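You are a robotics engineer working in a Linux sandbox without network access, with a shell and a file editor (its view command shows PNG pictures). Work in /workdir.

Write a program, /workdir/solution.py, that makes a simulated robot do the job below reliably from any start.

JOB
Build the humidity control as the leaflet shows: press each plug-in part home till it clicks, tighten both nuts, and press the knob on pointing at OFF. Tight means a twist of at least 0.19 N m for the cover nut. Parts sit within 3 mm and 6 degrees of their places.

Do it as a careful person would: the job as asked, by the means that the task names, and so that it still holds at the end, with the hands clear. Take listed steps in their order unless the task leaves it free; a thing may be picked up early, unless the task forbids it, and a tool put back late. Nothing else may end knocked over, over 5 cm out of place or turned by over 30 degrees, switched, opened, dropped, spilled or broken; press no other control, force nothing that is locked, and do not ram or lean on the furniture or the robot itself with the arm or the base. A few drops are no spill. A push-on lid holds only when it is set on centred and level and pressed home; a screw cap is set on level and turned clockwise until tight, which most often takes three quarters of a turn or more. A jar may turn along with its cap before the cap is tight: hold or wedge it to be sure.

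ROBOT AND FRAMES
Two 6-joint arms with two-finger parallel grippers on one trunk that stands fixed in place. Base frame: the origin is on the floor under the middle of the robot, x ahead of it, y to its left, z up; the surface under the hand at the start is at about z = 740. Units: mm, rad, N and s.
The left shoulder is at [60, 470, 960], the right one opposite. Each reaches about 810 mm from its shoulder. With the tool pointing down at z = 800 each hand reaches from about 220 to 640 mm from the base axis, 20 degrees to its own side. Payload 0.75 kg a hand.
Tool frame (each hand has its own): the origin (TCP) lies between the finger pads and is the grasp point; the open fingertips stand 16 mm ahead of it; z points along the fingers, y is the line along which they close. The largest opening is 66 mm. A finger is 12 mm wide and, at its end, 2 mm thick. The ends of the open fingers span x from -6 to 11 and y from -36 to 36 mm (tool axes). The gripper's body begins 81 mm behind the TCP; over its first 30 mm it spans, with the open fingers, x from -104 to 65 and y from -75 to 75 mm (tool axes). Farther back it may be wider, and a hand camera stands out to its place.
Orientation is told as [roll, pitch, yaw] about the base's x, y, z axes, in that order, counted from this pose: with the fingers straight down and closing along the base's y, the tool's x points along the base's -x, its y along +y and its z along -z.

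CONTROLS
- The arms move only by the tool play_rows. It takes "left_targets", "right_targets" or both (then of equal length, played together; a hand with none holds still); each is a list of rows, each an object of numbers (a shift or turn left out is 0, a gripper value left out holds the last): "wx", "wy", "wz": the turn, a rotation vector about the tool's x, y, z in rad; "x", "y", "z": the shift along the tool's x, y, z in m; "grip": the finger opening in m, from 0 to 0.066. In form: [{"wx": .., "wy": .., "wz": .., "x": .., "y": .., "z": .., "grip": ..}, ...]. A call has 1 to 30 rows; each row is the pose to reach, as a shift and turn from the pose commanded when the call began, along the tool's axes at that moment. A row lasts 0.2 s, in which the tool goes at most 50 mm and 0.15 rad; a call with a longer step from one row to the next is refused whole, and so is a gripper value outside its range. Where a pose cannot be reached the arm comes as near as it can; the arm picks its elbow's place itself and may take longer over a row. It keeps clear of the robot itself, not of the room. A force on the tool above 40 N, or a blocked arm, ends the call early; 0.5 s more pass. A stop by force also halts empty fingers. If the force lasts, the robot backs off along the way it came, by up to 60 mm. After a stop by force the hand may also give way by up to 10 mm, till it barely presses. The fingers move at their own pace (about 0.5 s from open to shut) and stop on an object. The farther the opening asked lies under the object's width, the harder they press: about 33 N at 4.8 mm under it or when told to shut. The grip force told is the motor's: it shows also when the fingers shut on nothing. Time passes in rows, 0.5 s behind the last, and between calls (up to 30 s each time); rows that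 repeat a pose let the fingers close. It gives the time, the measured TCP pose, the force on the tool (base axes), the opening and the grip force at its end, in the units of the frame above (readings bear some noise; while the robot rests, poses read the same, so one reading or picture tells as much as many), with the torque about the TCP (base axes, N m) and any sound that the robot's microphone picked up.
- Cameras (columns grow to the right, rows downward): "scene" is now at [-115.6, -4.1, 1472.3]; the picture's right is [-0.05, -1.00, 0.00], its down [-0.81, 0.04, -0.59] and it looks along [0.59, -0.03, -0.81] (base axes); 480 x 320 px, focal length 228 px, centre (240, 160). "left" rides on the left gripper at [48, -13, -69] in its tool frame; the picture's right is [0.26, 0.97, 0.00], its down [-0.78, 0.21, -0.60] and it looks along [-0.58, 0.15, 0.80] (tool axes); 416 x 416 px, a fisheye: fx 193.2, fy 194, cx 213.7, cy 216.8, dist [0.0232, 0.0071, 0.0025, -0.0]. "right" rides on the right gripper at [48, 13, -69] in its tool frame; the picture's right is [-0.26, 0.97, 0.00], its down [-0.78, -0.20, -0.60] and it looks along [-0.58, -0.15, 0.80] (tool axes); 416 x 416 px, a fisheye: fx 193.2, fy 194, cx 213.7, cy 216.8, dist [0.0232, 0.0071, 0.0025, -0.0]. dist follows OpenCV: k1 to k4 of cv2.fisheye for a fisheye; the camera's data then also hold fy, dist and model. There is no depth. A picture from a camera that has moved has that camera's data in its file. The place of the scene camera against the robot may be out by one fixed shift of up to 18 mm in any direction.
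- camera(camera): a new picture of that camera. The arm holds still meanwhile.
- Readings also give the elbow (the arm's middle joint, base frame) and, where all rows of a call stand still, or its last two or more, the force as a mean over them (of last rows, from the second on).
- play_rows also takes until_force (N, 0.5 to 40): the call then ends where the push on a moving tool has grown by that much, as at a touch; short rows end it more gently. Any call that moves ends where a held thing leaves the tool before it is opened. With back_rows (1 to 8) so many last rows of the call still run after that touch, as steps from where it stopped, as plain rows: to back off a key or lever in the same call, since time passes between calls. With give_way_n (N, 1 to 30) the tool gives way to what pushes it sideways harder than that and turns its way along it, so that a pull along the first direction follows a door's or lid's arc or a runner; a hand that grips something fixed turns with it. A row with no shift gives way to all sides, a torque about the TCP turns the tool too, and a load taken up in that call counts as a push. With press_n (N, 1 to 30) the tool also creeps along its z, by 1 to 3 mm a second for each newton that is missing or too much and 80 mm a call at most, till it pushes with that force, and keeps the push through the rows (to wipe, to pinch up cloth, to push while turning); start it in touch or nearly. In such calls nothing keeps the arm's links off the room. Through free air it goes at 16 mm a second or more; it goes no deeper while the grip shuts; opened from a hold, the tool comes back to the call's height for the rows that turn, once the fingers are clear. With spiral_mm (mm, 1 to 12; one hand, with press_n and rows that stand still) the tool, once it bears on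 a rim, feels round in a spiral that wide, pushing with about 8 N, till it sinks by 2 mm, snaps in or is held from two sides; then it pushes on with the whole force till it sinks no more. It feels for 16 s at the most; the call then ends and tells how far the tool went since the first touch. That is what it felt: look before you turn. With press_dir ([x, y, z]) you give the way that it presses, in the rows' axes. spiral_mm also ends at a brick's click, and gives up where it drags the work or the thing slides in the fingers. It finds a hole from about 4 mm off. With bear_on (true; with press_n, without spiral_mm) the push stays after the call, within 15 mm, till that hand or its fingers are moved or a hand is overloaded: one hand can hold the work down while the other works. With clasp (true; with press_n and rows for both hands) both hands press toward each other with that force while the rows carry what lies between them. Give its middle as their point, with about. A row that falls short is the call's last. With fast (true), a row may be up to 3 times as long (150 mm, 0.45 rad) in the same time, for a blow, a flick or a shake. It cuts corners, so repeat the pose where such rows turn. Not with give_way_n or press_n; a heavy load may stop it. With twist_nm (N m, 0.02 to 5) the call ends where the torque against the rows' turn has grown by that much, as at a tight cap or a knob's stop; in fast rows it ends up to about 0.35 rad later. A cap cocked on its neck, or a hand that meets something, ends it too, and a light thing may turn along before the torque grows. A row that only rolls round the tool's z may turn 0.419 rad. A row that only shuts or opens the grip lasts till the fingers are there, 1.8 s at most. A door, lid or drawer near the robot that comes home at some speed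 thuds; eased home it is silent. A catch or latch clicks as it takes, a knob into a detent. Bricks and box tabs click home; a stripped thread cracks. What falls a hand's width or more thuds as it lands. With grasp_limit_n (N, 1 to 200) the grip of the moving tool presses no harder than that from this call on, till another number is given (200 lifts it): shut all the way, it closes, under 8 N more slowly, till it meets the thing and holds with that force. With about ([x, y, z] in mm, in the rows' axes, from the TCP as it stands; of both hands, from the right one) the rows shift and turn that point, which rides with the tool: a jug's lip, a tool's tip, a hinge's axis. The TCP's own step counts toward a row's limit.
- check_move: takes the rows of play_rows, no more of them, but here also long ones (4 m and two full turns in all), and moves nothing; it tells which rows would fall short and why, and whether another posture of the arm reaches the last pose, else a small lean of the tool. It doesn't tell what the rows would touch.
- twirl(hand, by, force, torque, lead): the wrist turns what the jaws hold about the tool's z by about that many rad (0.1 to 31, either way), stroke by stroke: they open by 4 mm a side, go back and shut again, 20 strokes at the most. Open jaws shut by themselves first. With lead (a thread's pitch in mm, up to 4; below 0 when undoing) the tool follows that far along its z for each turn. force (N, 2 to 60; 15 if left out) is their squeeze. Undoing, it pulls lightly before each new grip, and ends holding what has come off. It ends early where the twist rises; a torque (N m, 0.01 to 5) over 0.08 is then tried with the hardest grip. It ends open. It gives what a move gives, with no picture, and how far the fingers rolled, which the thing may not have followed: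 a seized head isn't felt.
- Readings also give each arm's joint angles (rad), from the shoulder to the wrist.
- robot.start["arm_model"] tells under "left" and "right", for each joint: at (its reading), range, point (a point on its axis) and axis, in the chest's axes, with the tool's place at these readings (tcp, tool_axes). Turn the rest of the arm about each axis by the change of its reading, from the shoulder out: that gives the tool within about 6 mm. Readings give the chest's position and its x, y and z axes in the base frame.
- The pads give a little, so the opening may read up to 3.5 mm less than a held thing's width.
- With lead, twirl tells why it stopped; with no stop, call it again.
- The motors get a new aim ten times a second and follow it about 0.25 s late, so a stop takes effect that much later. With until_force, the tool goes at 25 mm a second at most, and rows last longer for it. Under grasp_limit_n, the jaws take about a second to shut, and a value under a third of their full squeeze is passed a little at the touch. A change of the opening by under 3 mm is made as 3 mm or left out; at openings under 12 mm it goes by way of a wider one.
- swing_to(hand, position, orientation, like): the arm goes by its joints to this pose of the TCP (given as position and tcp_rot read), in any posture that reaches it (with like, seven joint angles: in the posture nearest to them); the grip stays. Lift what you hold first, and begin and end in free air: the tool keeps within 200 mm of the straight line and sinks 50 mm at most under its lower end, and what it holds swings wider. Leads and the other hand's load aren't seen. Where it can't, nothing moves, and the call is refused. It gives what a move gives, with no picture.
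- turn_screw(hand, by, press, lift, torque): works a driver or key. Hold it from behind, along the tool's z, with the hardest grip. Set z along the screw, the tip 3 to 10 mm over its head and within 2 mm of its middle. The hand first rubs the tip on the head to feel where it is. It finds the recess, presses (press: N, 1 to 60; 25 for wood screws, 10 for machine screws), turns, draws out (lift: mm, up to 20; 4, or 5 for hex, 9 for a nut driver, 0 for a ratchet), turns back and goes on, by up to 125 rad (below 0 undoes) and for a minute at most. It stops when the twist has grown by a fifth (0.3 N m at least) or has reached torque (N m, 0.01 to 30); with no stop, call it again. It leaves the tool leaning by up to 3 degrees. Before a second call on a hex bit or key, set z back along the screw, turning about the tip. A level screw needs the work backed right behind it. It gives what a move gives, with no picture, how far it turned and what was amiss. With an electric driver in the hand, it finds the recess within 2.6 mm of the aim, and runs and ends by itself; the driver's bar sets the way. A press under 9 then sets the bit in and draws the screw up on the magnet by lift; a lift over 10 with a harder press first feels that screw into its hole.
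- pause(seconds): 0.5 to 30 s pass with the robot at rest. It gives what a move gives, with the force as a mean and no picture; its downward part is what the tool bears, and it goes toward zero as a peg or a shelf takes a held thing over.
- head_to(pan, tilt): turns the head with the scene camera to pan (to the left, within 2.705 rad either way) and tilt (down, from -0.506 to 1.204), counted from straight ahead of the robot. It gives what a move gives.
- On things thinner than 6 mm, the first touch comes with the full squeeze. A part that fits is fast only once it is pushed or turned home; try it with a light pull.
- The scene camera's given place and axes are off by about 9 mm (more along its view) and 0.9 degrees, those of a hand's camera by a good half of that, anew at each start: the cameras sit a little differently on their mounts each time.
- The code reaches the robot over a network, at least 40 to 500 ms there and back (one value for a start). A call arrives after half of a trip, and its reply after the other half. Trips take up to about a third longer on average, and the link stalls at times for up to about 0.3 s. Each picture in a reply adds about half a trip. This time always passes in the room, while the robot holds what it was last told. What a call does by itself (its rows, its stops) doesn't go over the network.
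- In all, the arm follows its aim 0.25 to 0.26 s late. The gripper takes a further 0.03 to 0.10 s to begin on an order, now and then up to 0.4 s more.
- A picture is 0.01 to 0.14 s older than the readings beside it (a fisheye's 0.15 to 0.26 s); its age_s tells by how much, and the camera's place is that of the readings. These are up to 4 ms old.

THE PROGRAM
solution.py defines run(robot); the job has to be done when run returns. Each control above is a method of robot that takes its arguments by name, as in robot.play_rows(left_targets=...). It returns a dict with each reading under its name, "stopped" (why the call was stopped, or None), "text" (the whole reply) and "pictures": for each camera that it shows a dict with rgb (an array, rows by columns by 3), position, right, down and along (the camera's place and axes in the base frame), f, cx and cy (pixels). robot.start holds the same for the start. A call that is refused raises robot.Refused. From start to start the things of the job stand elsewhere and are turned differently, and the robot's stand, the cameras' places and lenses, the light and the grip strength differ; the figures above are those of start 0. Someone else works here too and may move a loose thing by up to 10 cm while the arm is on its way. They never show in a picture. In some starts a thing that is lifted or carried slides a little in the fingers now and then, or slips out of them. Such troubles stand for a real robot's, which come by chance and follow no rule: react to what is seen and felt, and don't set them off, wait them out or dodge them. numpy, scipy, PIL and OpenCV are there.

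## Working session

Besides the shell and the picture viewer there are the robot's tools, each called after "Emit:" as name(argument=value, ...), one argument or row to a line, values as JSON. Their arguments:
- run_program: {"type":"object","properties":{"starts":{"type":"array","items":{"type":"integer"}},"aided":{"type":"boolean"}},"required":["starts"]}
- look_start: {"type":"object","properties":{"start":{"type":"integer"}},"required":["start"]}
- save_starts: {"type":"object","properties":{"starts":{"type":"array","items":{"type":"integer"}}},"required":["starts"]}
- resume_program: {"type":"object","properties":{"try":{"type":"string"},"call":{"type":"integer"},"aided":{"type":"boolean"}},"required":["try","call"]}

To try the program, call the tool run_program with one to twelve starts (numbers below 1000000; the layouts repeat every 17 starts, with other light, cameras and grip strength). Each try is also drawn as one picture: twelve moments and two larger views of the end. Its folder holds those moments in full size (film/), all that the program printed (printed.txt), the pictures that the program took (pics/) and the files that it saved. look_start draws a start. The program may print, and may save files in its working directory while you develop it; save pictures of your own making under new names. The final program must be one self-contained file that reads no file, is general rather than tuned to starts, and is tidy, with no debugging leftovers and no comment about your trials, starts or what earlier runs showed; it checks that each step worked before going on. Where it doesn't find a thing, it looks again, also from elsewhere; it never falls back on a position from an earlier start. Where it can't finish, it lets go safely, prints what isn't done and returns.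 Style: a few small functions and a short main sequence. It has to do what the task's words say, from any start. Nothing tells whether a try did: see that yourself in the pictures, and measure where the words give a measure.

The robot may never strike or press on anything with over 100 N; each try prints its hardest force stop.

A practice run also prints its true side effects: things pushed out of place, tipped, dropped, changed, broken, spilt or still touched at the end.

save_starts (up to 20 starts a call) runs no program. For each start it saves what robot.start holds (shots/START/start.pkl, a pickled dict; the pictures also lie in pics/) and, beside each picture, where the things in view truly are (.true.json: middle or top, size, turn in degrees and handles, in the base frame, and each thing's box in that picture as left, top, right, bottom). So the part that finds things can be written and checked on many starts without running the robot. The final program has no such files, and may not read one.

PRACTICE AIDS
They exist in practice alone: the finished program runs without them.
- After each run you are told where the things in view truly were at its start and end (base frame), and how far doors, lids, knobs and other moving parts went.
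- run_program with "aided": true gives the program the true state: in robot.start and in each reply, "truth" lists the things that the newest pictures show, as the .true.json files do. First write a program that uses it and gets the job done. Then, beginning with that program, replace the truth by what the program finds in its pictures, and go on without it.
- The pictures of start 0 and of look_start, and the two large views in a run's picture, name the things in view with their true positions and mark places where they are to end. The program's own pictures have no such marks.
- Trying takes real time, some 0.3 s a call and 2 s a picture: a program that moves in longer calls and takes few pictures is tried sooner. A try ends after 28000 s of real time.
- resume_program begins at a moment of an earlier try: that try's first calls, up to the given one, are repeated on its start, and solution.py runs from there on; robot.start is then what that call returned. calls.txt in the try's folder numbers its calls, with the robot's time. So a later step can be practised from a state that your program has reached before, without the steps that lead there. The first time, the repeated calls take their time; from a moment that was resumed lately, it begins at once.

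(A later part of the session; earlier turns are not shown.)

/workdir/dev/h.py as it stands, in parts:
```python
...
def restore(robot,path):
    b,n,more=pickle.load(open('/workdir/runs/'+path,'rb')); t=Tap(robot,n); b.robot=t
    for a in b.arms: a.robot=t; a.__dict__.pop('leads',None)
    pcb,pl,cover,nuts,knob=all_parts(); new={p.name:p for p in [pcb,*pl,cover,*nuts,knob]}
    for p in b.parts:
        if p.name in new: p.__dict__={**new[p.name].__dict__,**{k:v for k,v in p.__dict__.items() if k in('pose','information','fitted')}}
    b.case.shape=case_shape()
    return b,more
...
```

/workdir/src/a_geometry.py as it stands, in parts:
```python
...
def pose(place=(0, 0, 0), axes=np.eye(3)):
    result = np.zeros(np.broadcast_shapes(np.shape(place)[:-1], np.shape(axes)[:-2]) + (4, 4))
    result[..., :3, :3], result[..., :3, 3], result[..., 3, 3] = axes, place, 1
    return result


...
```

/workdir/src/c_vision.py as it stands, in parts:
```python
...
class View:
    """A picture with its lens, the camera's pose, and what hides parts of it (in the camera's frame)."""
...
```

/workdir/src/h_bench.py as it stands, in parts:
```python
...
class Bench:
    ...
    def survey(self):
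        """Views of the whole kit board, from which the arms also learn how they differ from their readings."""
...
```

Emit:
run_program(
  starts=[0,1,2,3,4,6,7,9,11,12,13,14],
)

```text
start 0: the program ran to its end; ended at 72 s after 48 calls; force stops 0; side effects: none; picture: runs/017_start0/film.png
truly, at the start (base frame, mm): circuit board middle [540.0, 295.0, 796.0], turned -90.0 degrees; control cover middle [599.0, -290.0, 781.0], turned 6.0 degrees; plug-in relay middle [330.0, 274.0, 763.0], turned 74.0 degrees; plug-in relay middle [403.0, 250.0, 763.0], turned 20.0 degrees; purple fuse middle [375.0, 185.0, 764.0], turned -90.0 degrees; red fuse middle [416.0, 403.0, 756.0], turned 2.0 degrees; humidity sensor middle [392.0, -7.0, 759.0], turned -146.0 degrees; green terminal plug middle [320.0, -180.0, 758.0], turned -120.0 degrees; orange terminal plug middle [340.0, -30.0, 758.0], turned 19.0 degrees; blue terminal plug middle [409.0, -249.0, 758.0], turned -117.0 degrees; grey terminal plug middle [404.0, -98.0, 758.0], turned 60.0 degrees; cover nut middle [424.0, -318.0, 758.0], turned 8.0 degrees; cover nut middle [276.0, -300.0, 746.0], turned 165.0 degrees; control knob middle [358.0, 70.0, 762.0], turned -96.0 degrees; control kit board middle [470.0, 40.0, 750.0], turned -90.0 degrees; control case middle [515.0, 40.0, 787.0], turned -90.0 degrees
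truly, at the end (base frame, mm): circuit board middle [540.0, 295.0, 796.0], turned -90.0 degrees; control cover middle [599.0, -290.0, 781.0], turned 6.0 degrees; plug-in relay middle [330.0, 274.0, 763.0], turned 74.0 degrees; plug-in relay middle [403.0, 250.0, 763.0], turned 20.0 degrees; purple fuse middle [375.0, 185.0, 764.0], turned -90.0 degrees; red fuse middle [416.0, 403.0, 756.0], turned 2.0 degrees; humidity sensor middle [392.0, -7.0, 759.0], turned -146.0 degrees; green terminal plug middle [320.0, -180.0, 758.0], turned -120.0 degrees; orange terminal plug middle [340.0, -30.0, 758.0], turned 19.0 degrees; blue terminal plug middle [409.0, -249.0, 758.0], turned -117.0 degrees; grey terminal plug middle [404.0, -98.0, 758.0], turned 60.0 degrees; cover nut middle [424.0, -318.0, 758.0], turned 8.0 degrees; cover nut middle [276.0, -300.0, 746.0], turned 165.0 degrees; control knob middle [358.0, 70.0, 762.0], turned -96.0 degrees; control kit board middle [470.0, 40.0, 750.0], turned -90.0 degrees; control case middle [515.0, 40.0, 787.0], turned -90.0 degrees

start 1: the program ran to its end; ended at 77 s after 48 calls; force stops 0; side effects: none; picture: runs/017_start1/film.png
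truly, at the start (base frame, mm): circuit board middle [540.0, 245.0, 796.0], turned -90.0 degrees; control cover middle [560.0, -345.0, 782.0], turned 4.0 degrees; plug-in relay middle [333.0, 289.0, 763.0], turned 163.0 degrees; plug-in relay middle [448.0, 144.0, 763.0], turned -54.0 degrees; purple fuse middle [355.0, 101.0, 756.0], turned 122.0 degrees; red fuse middle [348.0, -87.0, 756.0], turned -67.0 degrees; humidity sensor middle [411.0, 52.0, 759.0], turned -135.0 degrees; green terminal plug middle [337.0, -196.0, 758.0], turned -154.0 degrees; orange terminal plug middle [300.0, -7.0, 753.0], turned 49.0 degrees; blue terminal plug middle [331.0, -279.0, 758.0], turned 139.0 degrees; grey terminal plug middle [404.0, -83.0, 758.0], turned -112.0 degrees; cover nut middle [415.0, -335.0, 758.0], turned -90.0 degrees; cover nut middle [362.0, -379.0, 758.0], turned 21.0 degrees; control knob middle [375.0, -10.0, 762.0], turned -20.0 degrees; control kit board middle [470.0, -10.0, 750.0], turned -90.0 degrees; control case middle [515.0, -10.0, 787.0], turned -90.0 degrees
truly, at the end (base frame, mm): circuit board middle [540.0, 245.0, 796.0], turned -90.0 degrees; control cover middle [560.0, -345.0, 782.0], turned 4.0 degrees; plug-in relay middle [333.0, 289.0, 763.0], turned 163.0 degrees; plug-in relay middle [448.0, 144.0, 763.0], turned -54.0 degrees; purple fuse middle [355.0, 101.0, 756.0], turned 122.0 degrees; red fuse middle [348.0, -87.0, 756.0], turned -67.0 degrees; humidity sensor middle [411.0, 52.0, 759.0], turned -135.0 degrees; green terminal plug middle [337.0, -196.0, 758.0], turned -154.0 degrees; orange terminal plug middle [300.0, -7.0, 753.0], turned 49.0 degrees; blue terminal plug middle [331.0, -279.0, 758.0], turned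 139.0 degrees; grey terminal plug middle [404.0, -83.0, 758.0], turned -112.0 degrees; cover nut middle [415.0, -335.0, 758.0], turned -90.0 degrees; cover nut middle [362.0, -379.0, 758.0], turned 21.0 degrees; control knob middle [375.0, -10.0, 762.0], turned -20.0 degrees; control kit board middle [470.0, -10.0, 750.0], turned -90.0 degrees; control case middle [515.0, -10.0, 787.0], turned -90.0 degrees

start 2: the program ran to its end; ended at 73 s after 48 calls; force stops 0; side effects: none; picture: runs/017_start2/film.png
truly, at the start (base frame, mm): circuit board middle [590.0, 195.0, 796.0], turned -90.0 degrees; control cover middle [557.0, -296.0, 783.0], turned -90.0 degrees; plug-in relay middle [486.0, 129.0, 763.0], turned 50.0 degrees; plug-in relay middle [501.0, 251.0, 763.0], turned -92.0 degrees; purple fuse middle [429.0, 51.0, 756.0], turned -180.0 degrees; red fuse middle [373.0, 207.0, 756.0], turned -33.0 degrees; humidity sensor middle [449.0, -3.0, 759.0], turned -45.0 degrees; green terminal plug middle [389.0, -237.0, 758.0], turned -90.0 degrees; orange terminal plug middle [369.0, -93.0, 758.0], turned -172.0 degrees; blue terminal plug middle [412.0, -354.0, 758.0], turned -23.0 degrees; grey terminal plug middle [377.0, -129.0, 758.0], turned -5.0 degrees; cover nut middle [455.0, -406.0, 758.0], turned -113.0 degrees; cover nut middle [405.0, -385.0, 758.0], turned -90.0 degrees; control knob middle [425.0, -60.0, 762.0], turned -20.0 degrees; control kit board middle [520.0, -60.0, 750.0], turned -90.0 degrees; control case middle [565.0, -60.0, 787.0], turned -90.0 degrees
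truly, at the end (base frame, mm): circuit board middle [590.0, 195.0, 796.0], turned -90.0 degrees; control cover middle [557.0, -296.0, 783.0], turned -90.0 degrees; plug-in relay middle [486.0, 129.0, 763.0], turned 50.0 degrees; plug-in relay middle [501.0, 251.0, 763.0], turned -92.0 degrees; purple fuse middle [429.0, 51.0, 756.0], turned -180.0 degrees; red fuse middle [373.0, 207.0, 756.0], turned -33.0 degrees; humidity sensor middle [449.0, -3.0, 759.0], turned -45.0 degrees; green terminal plug middle [389.0, -237.0, 758.0], turned -90.0 degrees; orange terminal plug middle [369.0, -93.0, 758.0], turned -172.0 degrees; blue terminal plug middle [412.0, -354.0, 758.0], turned -23.0 degrees; grey terminal plug middle [377.0, -129.0, 758.0], turned -5.0 degrees; cover nut middle [455.0, -406.0, 758.0], turned -113.0 degrees; cover nut middle [405.0, -385.0, 758.0], turned -90.0 degrees; control knob middle [425.0, -60.0, 762.0], turned -20.0 degrees; control kit board middle [520.0, -60.0, 750.0], turned -90.0 degrees; control case middle [565.0, -60.0, 787.0], turned -90.0 degrees

start 3: the program ran to its end; ended at 83 s after 48 calls; force stops 0; side effects: none; picture: runs/017_start3/film.png
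truly, at the start (base frame, mm): circuit board middle [590.0, 245.0, 796.0], turned -90.0 degrees; control cover middle [590.0, -265.0, 783.0], turned -90.0 degrees; plug-in relay middle [452.0, 342.0, 763.0], turned -37.0 degrees; plug-in relay middle [604.0, 119.0, 763.0], turned 63.0 degrees; purple fuse middle [425.0, 135.0, 764.0], turned -90.0 degrees; red fuse middle [371.0, -40.0, 756.0], turned 89.0 degrees; humidity sensor middle [533.0, 120.0, 759.0], turned 131.0 degrees; green terminal plug middle [361.0, -199.0, 758.0], turned -76.0 degrees; orange terminal plug middle [367.0, -92.0, 758.0], turned 134.0 degrees; blue terminal plug middle [363.0, -360.0, 758.0], turned 89.0 degrees; grey terminal plug middle [425.0, -150.0, 765.0], turned -90.0 degrees; cover nut middle [482.0, -342.0, 758.0], turned -69.0 degrees; cover nut middle [436.0, -401.0, 749.0], turned 34.0 degrees; control knob middle [451.0, 23.0, 762.0], turned 171.0 degrees; control kit board middle [520.0, -10.0, 750.0], turned -90.0 degrees; control case middle [565.0, -10.0, 787.0], turned -90.0 degrees
truly, at the end (base frame, mm): circuit board middle [590.0, 245.0, 796.0], turned -90.0 degrees; control cover middle [590.0, -265.0, 783.0], turned -90.0 degrees; plug-in relay middle [452.0, 342.0, 763.0], turned -37.0 degrees; plug-in relay middle [604.0, 119.0, 763.0], turned 63.0 degrees; purple fuse middle [425.0, 135.0, 764.0], turned -90.0 degrees; red fuse middle [371.0, -40.0, 756.0], turned 89.0 degrees; humidity sensor middle [533.0, 120.0, 759.0], turned 131.0 degrees; green terminal plug middle [361.0, -199.0, 758.0], turned -76.0 degrees; orange terminal plug middle [367.0, -92.0, 758.0], turned 134.0 degrees; blue terminal plug middle [363.0, -360.0, 758.0], turned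 89.0 degrees; grey terminal plug middle [425.0, -150.0, 765.0], turned -90.0 degrees; cover nut middle [482.0, -342.0, 758.0], turned -69.0 degrees; cover nut middle [436.0, -401.0, 749.0], turned 34.0 degrees; control knob middle [451.0, 23.0, 762.0], turned 171.0 degrees; control kit board middle [520.0, -10.0, 750.0], turned -90.0 degrees; control case middle [565.0, -10.0, 787.0], turned -90.0 degrees

start 4: the program ran to its end; ended at 76 s after 48 calls; force stops 0; side effects: none; picture: runs/017_start4/film.png
truly, at the start (base frame, mm): circuit board middle [540.0, 195.0, 796.0], turned -90.0 degrees; control cover middle [540.0, -315.0, 783.0], turned -90.0 degrees; plug-in relay middle [378.0, 304.0, 763.0], turned 33.0 degrees; plug-in relay middle [645.0, 213.0, 757.0], turned -7.0 degrees; purple fuse middle [436.0, 68.0, 756.0], turned 12.0 degrees; red fuse middle [444.0, 170.0, 756.0], turned -133.0 degrees; humidity sensor middle [404.0, 30.0, 759.0], turned -79.0 degrees; green terminal plug middle [340.0, -203.0, 758.0], turned 173.0 degrees; orange terminal plug middle [327.0, -92.0, 758.0], turned -95.0 degrees; blue terminal plug middle [314.0, -320.0, 758.0], turned 18.0 degrees; grey terminal plug middle [333.0, -155.0, 758.0], turned 123.0 degrees; cover nut middle [430.0, -418.0, 758.0], turned 25.0 degrees; cover nut middle [313.0, -416.0, 758.0], turned -122.0 degrees; control knob middle [375.0, -60.0, 762.0], turned -20.0 degrees; control case middle [515.0, -60.0, 787.0], turned -90.0 degrees; control kit board middle [470.0, -60.0, 750.0], turned -90.0 degrees
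truly, at the end (base frame, mm): circuit board middle [540.0, 195.0, 796.0], turned -90.0 degrees; control cover middle [540.0, -315.0, 783.0], turned -90.0 degrees; plug-in relay middle [378.0, 304.0, 763.0], turned 33.0 degrees; plug-in relay middle [645.0, 213.0, 757.0], turned -7.0 degrees; purple fuse middle [436.0, 68.0, 756.0], turned 12.0 degrees; red fuse middle [444.0, 170.0, 756.0], turned -133.0 degrees; humidity sensor middle [404.0, 30.0, 759.0], turned -79.0 degrees; green terminal plug middle [340.0, -203.0, 758.0], turned 173.0 degrees; orange terminal plug middle [327.0, -92.0, 758.0], turned -95.0 degrees; blue terminal plug middle [314.0, -320.0, 758.0], turned 18.0 degrees; grey terminal plug middle [333.0, -155.0, 758.0], turned 123.0 degrees; cover nut middle [430.0, -418.0, 758.0], turned 25.0 degrees; cover nut middle [313.0, -416.0, 758.0], turned -122.0 degrees; control knob middle [375.0, -60.0, 762.0], turned -20.0 degrees; control kit board middle [470.0, -60.0, 750.0], turned -90.0 degrees; control case middle [515.0, -60.0, 787.0], turned -90.0 degrees

start 6: the program ran to its end; ended at 70 s after 48 calls; force stops 0; side effects: none; picture: runs/017_start6/film.png
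truly, at the start (base frame, mm): circuit board middle [540.0, 295.0, 796.0], turned -90.0 degrees; control cover middle [564.0, -245.0, 783.0], turned 88.0 degrees; plug-in relay middle [428.0, 451.0, 754.0], turned 80.0 degrees; plug-in relay middle [452.0, 204.0, 763.0], turned 77.0 degrees; purple fuse middle [355.0, 170.0, 756.0], turned 1.0 degrees; red fuse middle [293.0, 239.0, 744.0], turned 50.0 degrees; humidity sensor middle [409.0, -14.0, 759.0], turned 36.0 degrees; green terminal plug middle [314.0, -168.0, 758.0], turned 180.0 degrees; orange terminal plug middle [342.0, -55.0, 758.0], turned -47.0 degrees; blue terminal plug middle [313.0, -208.0, 758.0], turned -98.0 degrees; grey terminal plug middle [375.0, -100.0, 765.0], turned -90.0 degrees; cover nut middle [404.0, -315.0, 758.0], turned 28.0 degrees; cover nut middle [359.0, -250.0, 758.0], turned 149.0 degrees; control knob middle [375.0, 40.0, 762.0], turned -20.0 degrees; control kit board middle [470.0, 40.0, 750.0], turned -90.0 degrees; control case middle [515.0, 40.0, 787.0], turned -90.0 degrees
truly, at the end (base frame, mm): circuit board middle [540.0, 295.0, 796.0], turned -90.0 degrees; control cover middle [564.0, -245.0, 783.0], turned 88.0 degrees; plug-in relay middle [428.0, 451.0, 754.0], turned 80.0 degrees; plug-in relay middle [452.0, 204.0, 763.0], turned 77.0 degrees; purple fuse middle [355.0, 170.0, 756.0], turned 1.0 degrees; red fuse middle [293.0, 239.0, 744.0], turned 50.0 degrees; humidity sensor middle [409.0, -14.0, 759.0], turned 36.0 degrees; green terminal plug middle [314.0, -168.0, 758.0], turned 180.0 degrees; orange terminal plug middle [342.0, -55.0, 758.0], turned -47.0 degrees; blue terminal plug middle [313.0, -208.0, 758.0], turned -98.0 degrees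; grey terminal plug middle [375.0, -100.0, 765.0], turned -90.0 degrees; cover nut middle [404.0, -315.0, 758.0], turned 28.0 degrees; cover nut middle [359.0, -250.0, 758.0], turned 149.0 degrees; control knob middle [375.0, 40.0, 762.0], turned -20.0 degrees; control kit board middle [470.0, 40.0, 750.0], turned -90.0 degrees; control case middle [515.0, 40.0, 787.0], turned -90.0 degrees

start 7: the program ran to its end; ended at 75 s after 48 calls; force stops 0; side effects: none; picture: runs/017_start7/film.png
truly, at the start (base frame, mm): circuit board middle [590.0, 295.0, 796.0], turned -90.0 degrees; control cover middle [620.0, -240.0, 783.0], turned 86.0 degrees; plug-in relay middle [371.0, 448.0, 757.0], turned 80.0 degrees; plug-in relay middle [496.0, 368.0, 763.0], turned -71.0 degrees; purple fuse middle [416.0, 157.0, 756.0], turned 99.0 degrees; red fuse middle [522.0, 440.0, 744.0], turned 157.0 degrees; humidity sensor middle [455.0, 85.0, 759.0], turned 158.0 degrees; green terminal plug middle [372.0, -176.0, 758.0], turned -66.0 degrees; orange terminal plug middle [352.0, -26.0, 754.0], turned 54.0 degrees; blue terminal plug middle [393.0, -231.0, 758.0], turned 107.0 degrees; grey terminal plug middle [374.0, -94.0, 758.0], turned -102.0 degrees; cover nut middle [470.0, -250.0, 758.0], turned 91.0 degrees; cover nut middle [355.0, -358.0, 747.0], turned -90.0 degrees; control knob middle [446.0, 20.0, 762.0], turned -85.0 degrees; control kit board middle [520.0, 40.0, 750.0], turned -90.0 degrees; control case middle [565.0, 40.0, 787.0], turned -90.0 degrees
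truly, at the end (base frame, mm): circuit board middle [590.0, 295.0, 796.0], turned -90.0 degrees; control cover middle [620.0, -240.0, 783.0], turned 86.0 degrees; plug-in relay middle [371.0, 448.0, 757.0], turned 80.0 degrees; plug-in relay middle [496.0, 368.0, 763.0], turned -71.0 degrees; purple fuse middle [416.0, 157.0, 756.0], turned 99.0 degrees; red fuse middle [522.0, 440.0, 744.0], turned 157.0 degrees; humidity sensor middle [455.0, 85.0, 759.0], turned 158.0 degrees; green terminal plug middle [372.0, -176.0, 758.0], turned -66.0 degrees; orange terminal plug middle [352.0, -26.0, 754.0], turned 54.0 degrees; blue terminal plug middle [393.0, -231.0, 758.0], turned 107.0 degrees; grey terminal plug middle [374.0, -94.0, 758.0], turned -102.0 degrees; cover nut middle [470.0, -250.0, 758.0], turned 91.0 degrees; cover nut middle [355.0, -358.0, 747.0], turned -90.0 degrees; control knob middle [446.0, 20.0, 762.0], turned -85.0 degrees; control kit board middle [520.0, 40.0, 750.0], turned -90.0 degrees; control case middle [565.0, 40.0, 787.0], turned -90.0 degrees

start 9: the program ran to its end; ended at 86 s after 48 calls; force stops 0; side effects: none; picture: runs/017_start9/film.png
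truly, at the start (base frame, mm): circuit board middle [540.0, 295.0, 796.0], turned -90.0 degrees; control cover middle [555.0, -228.0, 783.0], turned 2.0 degrees; plug-in relay middle [420.0, 406.0, 763.0], turned 19.0 degrees; plug-in relay middle [428.0, 246.0, 763.0], turned -111.0 degrees; purple fuse middle [426.0, 54.0, 756.0], turned 89.0 degrees; red fuse middle [344.0, 377.0, 756.0], turned 84.0 degrees; humidity sensor middle [356.0, 161.0, 759.0], turned 45.0 degrees; green terminal plug middle [316.0, -157.0, 758.0], turned 73.0 degrees; orange terminal plug middle [343.0, -45.0, 758.0], turned -15.0 degrees; blue terminal plug middle [321.0, -258.0, 758.0], turned -12.0 degrees; grey terminal plug middle [400.0, -109.0, 758.0], turned 177.0 degrees; cover nut middle [311.0, -314.0, 758.0], turned -155.0 degrees; control knob middle [365.0, 17.0, 762.0], turned 101.0 degrees; control kit board middle [470.0, 40.0, 750.0], turned -90.0 degrees; control case middle [515.0, 40.0, 787.0], turned -90.0 degrees
truly, at the end (base frame, mm): circuit board middle [540.0, 295.0, 796.0], turned -90.0 degrees; control cover middle [555.0, -228.0, 783.0], turned 2.0 degrees; plug-in relay middle [420.0, 406.0, 763.0], turned 19.0 degrees; plug-in relay middle [428.0, 246.0, 763.0], turned -111.0 degrees; red fuse middle [344.0, 377.0, 756.0], turned 84.0 degrees; humidity sensor middle [356.0, 161.0, 759.0], turned 45.0 degrees; green terminal plug middle [316.0, -157.0, 758.0], turned 73.0 degrees; orange terminal plug middle [343.0, -45.0, 758.0], turned -15.0 degrees; blue terminal plug middle [321.0, -258.0, 758.0], turned -12.0 degrees; grey terminal plug middle [400.0, -109.0, 758.0], turned 177.0 degrees; cover nut middle [311.0, -314.0, 758.0], turned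 -155.0 degrees; control knob middle [365.0, 17.0, 762.0], turned 101.0 degrees; control kit board middle [470.0, 40.0, 750.0], turned -90.0 degrees; control case middle [515.0, 40.0, 787.0], turned -90.0 degrees

start 11: the program ran to its end; ended at 77 s after 48 calls; force stops 0; side effects: none; picture: runs/017_start11/film.png
truly, at the start (base frame, mm): circuit board middle [590.0, 245.0, 796.0], turned -90.0 degrees; control cover middle [590.0, -265.0, 783.0], turned -90.0 degrees; plug-in relay middle [461.0, 198.0, 763.0], turned 10.0 degrees; plug-in relay middle [376.0, 146.0, 763.0], turned -90.0 degrees; purple fuse middle [475.0, 138.0, 756.0], turned 67.0 degrees; red fuse middle [494.0, 292.0, 756.0], turned 96.0 degrees; humidity sensor middle [448.0, 40.0, 759.0], turned -128.0 degrees; green terminal plug middle [361.0, -229.0, 758.0], turned 138.0 degrees; orange terminal plug middle [375.0, -100.0, 758.0], turned 46.0 degrees; blue terminal plug middle [338.0, -311.0, 753.0], turned -81.0 degrees; grey terminal plug middle [451.0, -124.0, 758.0], turned -95.0 degrees; cover nut middle [478.0, -346.0, 758.0], turned 116.0 degrees; cover nut middle [420.0, -353.0, 758.0], turned 165.0 degrees; control knob middle [446.0, -3.0, 762.0], turned -24.0 degrees; control kit board middle [520.0, -10.0, 750.0], turned -90.0 degrees; control case middle [565.0, -10.0, 787.0], turned -90.0 degrees
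truly, at the end (base frame, mm): circuit board middle [590.0, 245.0, 796.0], turned -90.0 degrees; control cover middle [590.0, -265.0, 783.0], turned -90.0 degrees; plug-in relay middle [461.0, 198.0, 763.0], turned 10.0 degrees; plug-in relay middle [376.0, 146.0, 763.0], turned -90.0 degrees; purple fuse middle [475.0, 138.0, 756.0], turned 67.0 degrees; red fuse middle [494.0, 292.0, 756.0], turned 96.0 degrees; humidity sensor middle [448.0, 40.0, 759.0], turned -128.0 degrees; green terminal plug middle [361.0, -229.0, 758.0], turned 138.0 degrees; orange terminal plug middle [375.0, -100.0, 758.0], turned 46.0 degrees; blue terminal plug middle [338.0, -311.0, 753.0], turned -81.0 degrees; grey terminal plug middle [451.0, -124.0, 758.0], turned -95.0 degrees; cover nut middle [478.0, -346.0, 758.0], turned 116.0 degrees; cover nut middle [420.0, -353.0, 758.0], turned 165.0 degrees; control knob middle [446.0, -3.0, 762.0], turned -24.0 degrees; control kit board middle [520.0, -10.0, 750.0], turned -90.0 degrees; control case middle [565.0, -10.0, 787.0], turned -90.0 degrees

start 12: the program ran to its end; ended at 80 s after 48 calls; force stops 0; side effects: none; picture: runs/017_start12/film.png
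truly, at the start (base frame, mm): circuit board middle [540.0, 295.0, 796.0], turned -90.0 degrees; control cover middle [540.0, -215.0, 783.0], turned -90.0 degrees; plug-in relay middle [293.0, 440.0, 754.0], turned 143.0 degrees; plug-in relay middle [327.0, 120.0, 763.0], turned 107.0 degrees; purple fuse middle [394.0, 173.0, 764.0], turned -8.0 degrees; red fuse middle [330.0, 22.0, 756.0], turned -44.0 degrees; humidity sensor middle [428.0, 175.0, 759.0], turned 92.0 degrees; green terminal plug middle [375.0, -160.0, 765.0], turned -90.0 degrees; orange terminal plug middle [344.0, -35.0, 758.0], turned -118.0 degrees; blue terminal plug middle [339.0, -231.0, 758.0], turned 64.0 degrees; grey terminal plug middle [343.0, -104.0, 758.0], turned 119.0 degrees; cover nut middle [406.0, -316.0, 758.0], turned -97.0 degrees; cover nut middle [312.0, -310.0, 758.0], turned -96.0 degrees; control knob middle [375.0, 40.0, 762.0], turned -20.0 degrees; control kit board middle [470.0, 40.0, 750.0], turned -90.0 degrees; control case middle [515.0, 40.0, 787.0], turned -90.0 degrees
truly, at the end (base frame, mm): circuit board middle [540.0, 295.0, 796.0], turned -90.0 degrees; control cover middle [540.0, -215.0, 783.0], turned -90.0 degrees; plug-in relay middle [293.0, 440.0, 754.0], turned 143.0 degrees; plug-in relay middle [327.0, 120.0, 763.0], turned 107.0 degrees; purple fuse middle [394.0, 173.0, 764.0], turned -8.0 degrees; humidity sensor middle [428.0, 175.0, 759.0], turned 92.0 degrees; green terminal plug middle [375.0, -160.0, 765.0], turned -90.0 degrees; orange terminal plug middle [344.0, -35.0, 758.0], turned -118.0 degrees; blue terminal plug middle [339.0, -231.0, 758.0], turned 64.0 degrees; grey terminal plug middle [343.0, -104.0, 758.0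], turned 119.0 degrees; cover nut middle [406.0, -316.0, 758.0], turned -97.0 degrees; cover nut middle [312.0, -310.0, 758.0], turned -96.0 degrees; control knob middle [375.0, 40.0, 762.0], turned -20.0 degrees; control kit board middle [470.0, 40.0, 750.0], turned -90.0 degrees; control case middle [515.0, 40.0, 787.0], turned -90.0 degrees; humidity control leaflet middle [789.0, 16.0, 873.0], turned -87.0 degrees

start 13: the program ran to its end; ended at 72 s after 48 calls; force stops 0; side effects: none; picture: runs/017_start13/film.png
truly, at the start (base frame, mm): circuit board middle [540.0, 295.0, 796.0], turned -90.0 degrees; control cover middle [547.0, -241.0, 783.0], turned 93.0 degrees; plug-in relay middle [296.0, 361.0, 756.0], turned -180.0 degrees; plug-in relay middle [325.0, 274.0, 763.0], turned 114.0 degrees; purple fuse middle [405.0, 180.0, 756.0], turned -110.0 degrees; red fuse middle [340.0, 121.0, 756.0], turned 169.0 degrees; humidity sensor middle [382.0, 61.0, 759.0], turned -163.0 degrees; green terminal plug middle [300.0, -150.0, 754.0], turned -65.0 degrees; orange terminal plug middle [324.0, -16.0, 758.0], turned -48.0 degrees; blue terminal plug middle [348.0, -242.0, 758.0], turned 19.0 degrees; grey terminal plug middle [312.0, -82.0, 758.0], turned 128.0 degrees; cover nut middle [413.0, -313.0, 758.0], turned 94.0 degrees; cover nut middle [327.0, -310.0, 758.0], turned 58.0 degrees; control knob middle [388.0, 12.0, 762.0], turned -21.0 degrees; control kit board middle [470.0, 40.0, 750.0], turned -90.0 degrees; control case middle [515.0, 40.0, 787.0], turned -90.0 degrees
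truly, at the end (base frame, mm): circuit board middle [540.0, 295.0, 796.0], turned -90.0 degrees; control cover middle [547.0, -241.0, 783.0], turned 93.0 degrees; plug-in relay middle [296.0, 361.0, 756.0], turned -180.0 degrees; plug-in relay middle [325.0, 274.0, 763.0], turned 114.0 degrees; purple fuse middle [405.0, 180.0, 756.0], turned -110.0 degrees; red fuse middle [340.0, 121.0, 756.0], turned 169.0 degrees; humidity sensor middle [382.0, 61.0, 759.0], turned -163.0 degrees; green terminal plug middle [300.0, -150.0, 754.0], turned -65.0 degrees; orange terminal plug middle [324.0, -16.0, 758.0], turned -48.0 degrees; blue terminal plug middle [348.0, -242.0, 758.0], turned 19.0 degrees; grey terminal plug middle [312.0, -82.0, 758.0], turned 128.0 degrees; cover nut middle [413.0, -313.0, 758.0], turned 94.0 degrees; cover nut middle [327.0, -310.0, 758.0], turned 58.0 degrees; control knob middle [388.0, 12.0, 762.0], turned -21.0 degrees; control kit board middle [470.0, 40.0, 750.0], turned -90.0 degrees; control case middle [515.0, 40.0, 787.0], turned -90.0 degrees

start 14: the program ran to its end; ended at 81 s after 48 calls; force stops 0; side effects: none; picture: runs/017_start14/film.png
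truly, at the start (base frame, mm): circuit board middle [540.0, 295.0, 796.0], turned -90.0 degrees; control cover middle [556.0, -290.0, 783.0], turned -64.0 degrees; plug-in relay middle [620.0, 161.0, 763.0], turned -31.0 degrees; plug-in relay middle [320.0, 127.0, 763.0], turned -175.0 degrees; purple fuse middle [455.0, 168.0, 756.0], turned 129.0 degrees; red fuse middle [418.0, 274.0, 756.0], turned 17.0 degrees; humidity sensor middle [417.0, 141.0, 759.0], turned 22.0 degrees; green terminal plug middle [334.0, -132.0, 758.0], turned -124.0 degrees; orange terminal plug middle [346.0, -85.0, 758.0], turned -99.0 degrees; blue terminal plug middle [333.0, -207.0, 758.0], turned 24.0 degrees; grey terminal plug middle [375.0, -100.0, 765.0], turned -90.0 degrees; cover nut middle [414.0, -350.0, 749.0], turned -178.0 degrees; cover nut middle [324.0, -277.0, 758.0], turned 169.0 degrees; control knob middle [381.0, 9.0, 762.0], turned 1.0 degrees; control kit board middle [470.0, 40.0, 750.0], turned -90.0 degrees; control case middle [515.0, 40.0, 787.0], turned -90.0 degrees
truly, at the end (base frame, mm): circuit board middle [540.0, 295.0, 796.0], turned -90.0 degrees; control cover middle [556.0, -290.0, 783.0], turned -64.0 degrees; plug-in relay middle [620.0, 161.0, 763.0], turned -31.0 degrees; plug-in relay middle [320.0, 127.0, 763.0], turned -175.0 degrees; purple fuse middle [455.0, 168.0, 756.0], turned 129.0 degrees; red fuse middle [418.0, 274.0, 756.0], turned 17.0 degrees; humidity sensor middle [417.0, 141.0, 759.0], turned 22.0 degrees; green terminal plug middle [334.0, -132.0, 758.0], turned -124.0 degrees; orange terminal plug middle [346.0, -85.0, 758.0], turned -99.0 degrees; blue terminal plug middle [333.0, -207.0, 758.0], turned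 24.0 degrees; grey terminal plug middle [375.0, -100.0, 765.0], turned -90.0 degrees; cover nut middle [414.0, -350.0, 749.0], turned -178.0 degrees; cover nut middle [324.0, -277.0, 758.0], turned 169.0 degrees; control knob middle [381.0, 9.0, 762.0], turned 1.0 degrees; control kit board middle [470.0, 40.0, 750.0], turned -90.0 degrees; control case middle [515.0, 40.0, 787.0], turned -90.0 degrees
```

Emit:
run_program(
  starts=[16],
)

```text
start 16: the program ran to its end; ended at 83 s after 48 calls; force stops 0; side effects: none; picture: runs/018_start16/film.png
truly, at the start (base frame, mm): circuit board middle [540.0, 195.0, 796.0], turned -90.0 degrees; control cover middle [566.0, -323.0, 783.0], turned 86.0 degrees; plug-in relay middle [332.0, 187.0, 763.0], turned 33.0 degrees; plug-in relay middle [381.0, 296.0, 763.0], turned 3.0 degrees; purple fuse middle [428.0, -60.0, 756.0], turned -59.0 degrees; red fuse middle [437.0, 272.0, 756.0], turned 157.0 degrees; humidity sensor middle [403.0, 64.0, 759.0], turned -81.0 degrees; green terminal plug middle [318.0, -285.0, 758.0], turned -13.0 degrees; orange terminal plug middle [326.0, -128.0, 758.0], turned 66.0 degrees; blue terminal plug middle [400.0, -309.0, 758.0], turned -97.0 degrees; grey terminal plug middle [335.0, -241.0, 758.0], turned -91.0 degrees; cover nut middle [438.0, -453.0, 747.0], turned 100.0 degrees; cover nut middle [297.0, -385.0, 749.0], turned 0.0 degrees; control knob middle [375.0, -60.0, 762.0], turned -20.0 degrees; control kit board middle [470.0, -60.0, 750.0], turned -90.0 degrees; control case middle [515.0, -60.0, 787.0], turned -90.0 degrees
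truly, at the end (base frame, mm): circuit board middle [540.0, 195.0, 796.0], turned -90.0 degrees; control cover middle [566.0, -323.0, 783.0], turned 86.0 degrees; plug-in relay middle [332.0, 187.0, 763.0], turned 33.0 degrees; plug-in relay middle [381.0, 296.0, 763.0], turned 3.0 degrees; red fuse middle [437.0, 272.0, 756.0], turned 157.0 degrees; humidity sensor middle [403.0, 64.0, 759.0], turned -81.0 degrees; green terminal plug middle [318.0, -285.0, 758.0], turned -13.0 degrees; orange terminal plug middle [326.0, -128.0, 758.0], turned 66.0 degrees; blue terminal plug middle [400.0, -309.0, 758.0], turned -97.0 degrees; grey terminal plug middle [335.0, -241.0, 758.0], turned -91.0 degrees; cover nut middle [438.0, -453.0, 747.0], turned 100.0 degrees; cover nut middle [297.0, -385.0, 749.0], turned 0.0 degrees; control knob middle [375.0, -60.0, 762.0], turned -20.0 degrees; control kit board middle [470.0, -60.0, 750.0], turned -90.0 degrees; control case middle [515.0, -60.0, 787.0], turned -90.0 degrees; humidity control leaflet middle [787.0, -15.0, 873.0], turned -81.0 degrees
```

```bash
cd /workdir; for d in runs/017_* runs/018_*; do echo $d $(head -1 $d/log.txt) $(grep pcb $d/log.txt | tr -s ' '); done
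```

```text
runs/017_start0 14 views 3.929410873 pcb 0.6928523153146314 [ 0.07 0.01 0.16 -0.01 -0.02 0.04] case 0.7756927935248866 [-0.06 0.09 -0.03 -0. -0. 0.02]
runs/017_start1 14 views 3.466552626 pcb 0.7172933133583712 [ 0.05 -0. 0.17 -0.01 -0.02 0.05] case 0.8017828308557056 [-0.04 0.1 -0.02 -0. -0. 0.03]
runs/017_start11 14 views 3.350759887 pcb 0.7212194935239559 [ 0.05 -0.01 0.19 -0.01 -0.02 0.04] case 0.7952192256503412 [-0.06 0.12 -0.02 -0.01 -0. 0.03]
runs/017_start12 14 views 3.9059926050000002 pcb 0.7370632248607407 [ 0.07 0.01 0.19 -0.01 -0.01 0.02] case 0.8039760125080017 [-0.08 0.01 -0.03 -0.01 -0. 0.02]
runs/017_start13 14 views 6.142473975 pcb 0.6767858673412068 [ 0.11 0.03 0.13 -0.01 -0.01 0.06] case 0.7835273203668331 [-0.07 0.08 -0.03 -0.01 -0. 0.03]
runs/017_start14 14 views 3.8956786680000004 pcb 0.7632913284331634 [ 0.05 0.01 0.16 -0. -0.02 0.02] case 0.8199195448862653 [-0.03 0.06 -0.02 -0.01 0. 0.03]
runs/017_start2 14 views 3.9530950770000004 pcb 0.67579554781009 [ 0.11 -0.03 0.15 -0.01 -0.01 0.04] case 0.7425370150230596 [-0.04 0.17 -0.02 -0.01 -0. 0.05]
runs/017_start3 14 views 4.581244966 pcb 0.685787154642992 [ 0.13 0. 0.13 -0.01 -0.01 0.01] case 0.7556923435737672 [-0.07 0.12 -0.03 -0.01 -0. 0.02]
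runs/017_start4 14 views 5.572093665 pcb 0.7236879781222565 [ 0.05 -0.02 0.19 -0.02 -0.02 0.04] case 0.7747873466390311 [-0.07 0.05 -0.03 -0. -0. 0.03]
runs/017_start6 14 views 3.3351502030000004 pcb 0.6918385305935247 [ 0.09 -0.02 0.21 -0.01 -0.01 0.03] case 0.8215280210654723 [-0.05 0.09 -0.02 -0.01 -0. 0.02]
runs/017_start7 14 views 3.4000800680000003 pcb 0.7190839118843971 [ 0.06 0.04 0.17 -0.01 -0.02 0.04] case 0.8005588963178888 [-0.07 0.07 -0.02 -0.01 -0. 0.03]
runs/017_start9 14 views 3.550339352 pcb 0.7659322866283023 [ 0.02 0.01 0.23 -0.01 -0.03 0.03] case 0.8012919960469654 [-0.06 0.03 -0.01 -0.01 -0. 0.02]
runs/018_start16 14 views 3.500451047 pcb 0.7444133038454324 [ 0.03 0.01 0.19 -0.01 -0.02 0.01] case 0.8349665696034793 [-0. 0.04 -0.02 -0.01 -0. 0.04]
```

```bash
cd /workdir/dev; cat >> h.py <<'E'

def survey_of(st):
    d=glob.glob(f'/workdir/runs/0[01][78]_start{st}/survey.pkl')[0]; V=[]
    for p in pickle.load(open(d,'rb')): v=View(p); v.riders=p['riders']; v.placed=True; V.append(v)
    b,_=restore(type('R',(),dict(start=None,Refused=Exception))(),d[len('/workdir/runs/'):].replace('survey.pkl','ck_survey.pkl'))
    for p in b.parts[2:]: p.pose=None
    b.pcb.pose,b.case.pose=pose(STAND_PLACE),pose(CASE_PLACE)
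    return b,V
E
python t25.py
```

```text
0.5707135200500488 [0.91 0.91 0.9 ]
0.45287251472473145 [0.75 0.72 0.7 ]
0.4191877841949463 [0.97 0.94 0.87]
0.4006690979003906 [1.03 1.08 1.1 ]
0.43153953552246094 [1.02 0.99 0.94]
0.4654042720794678 [0.91 0.88 0.82]
```

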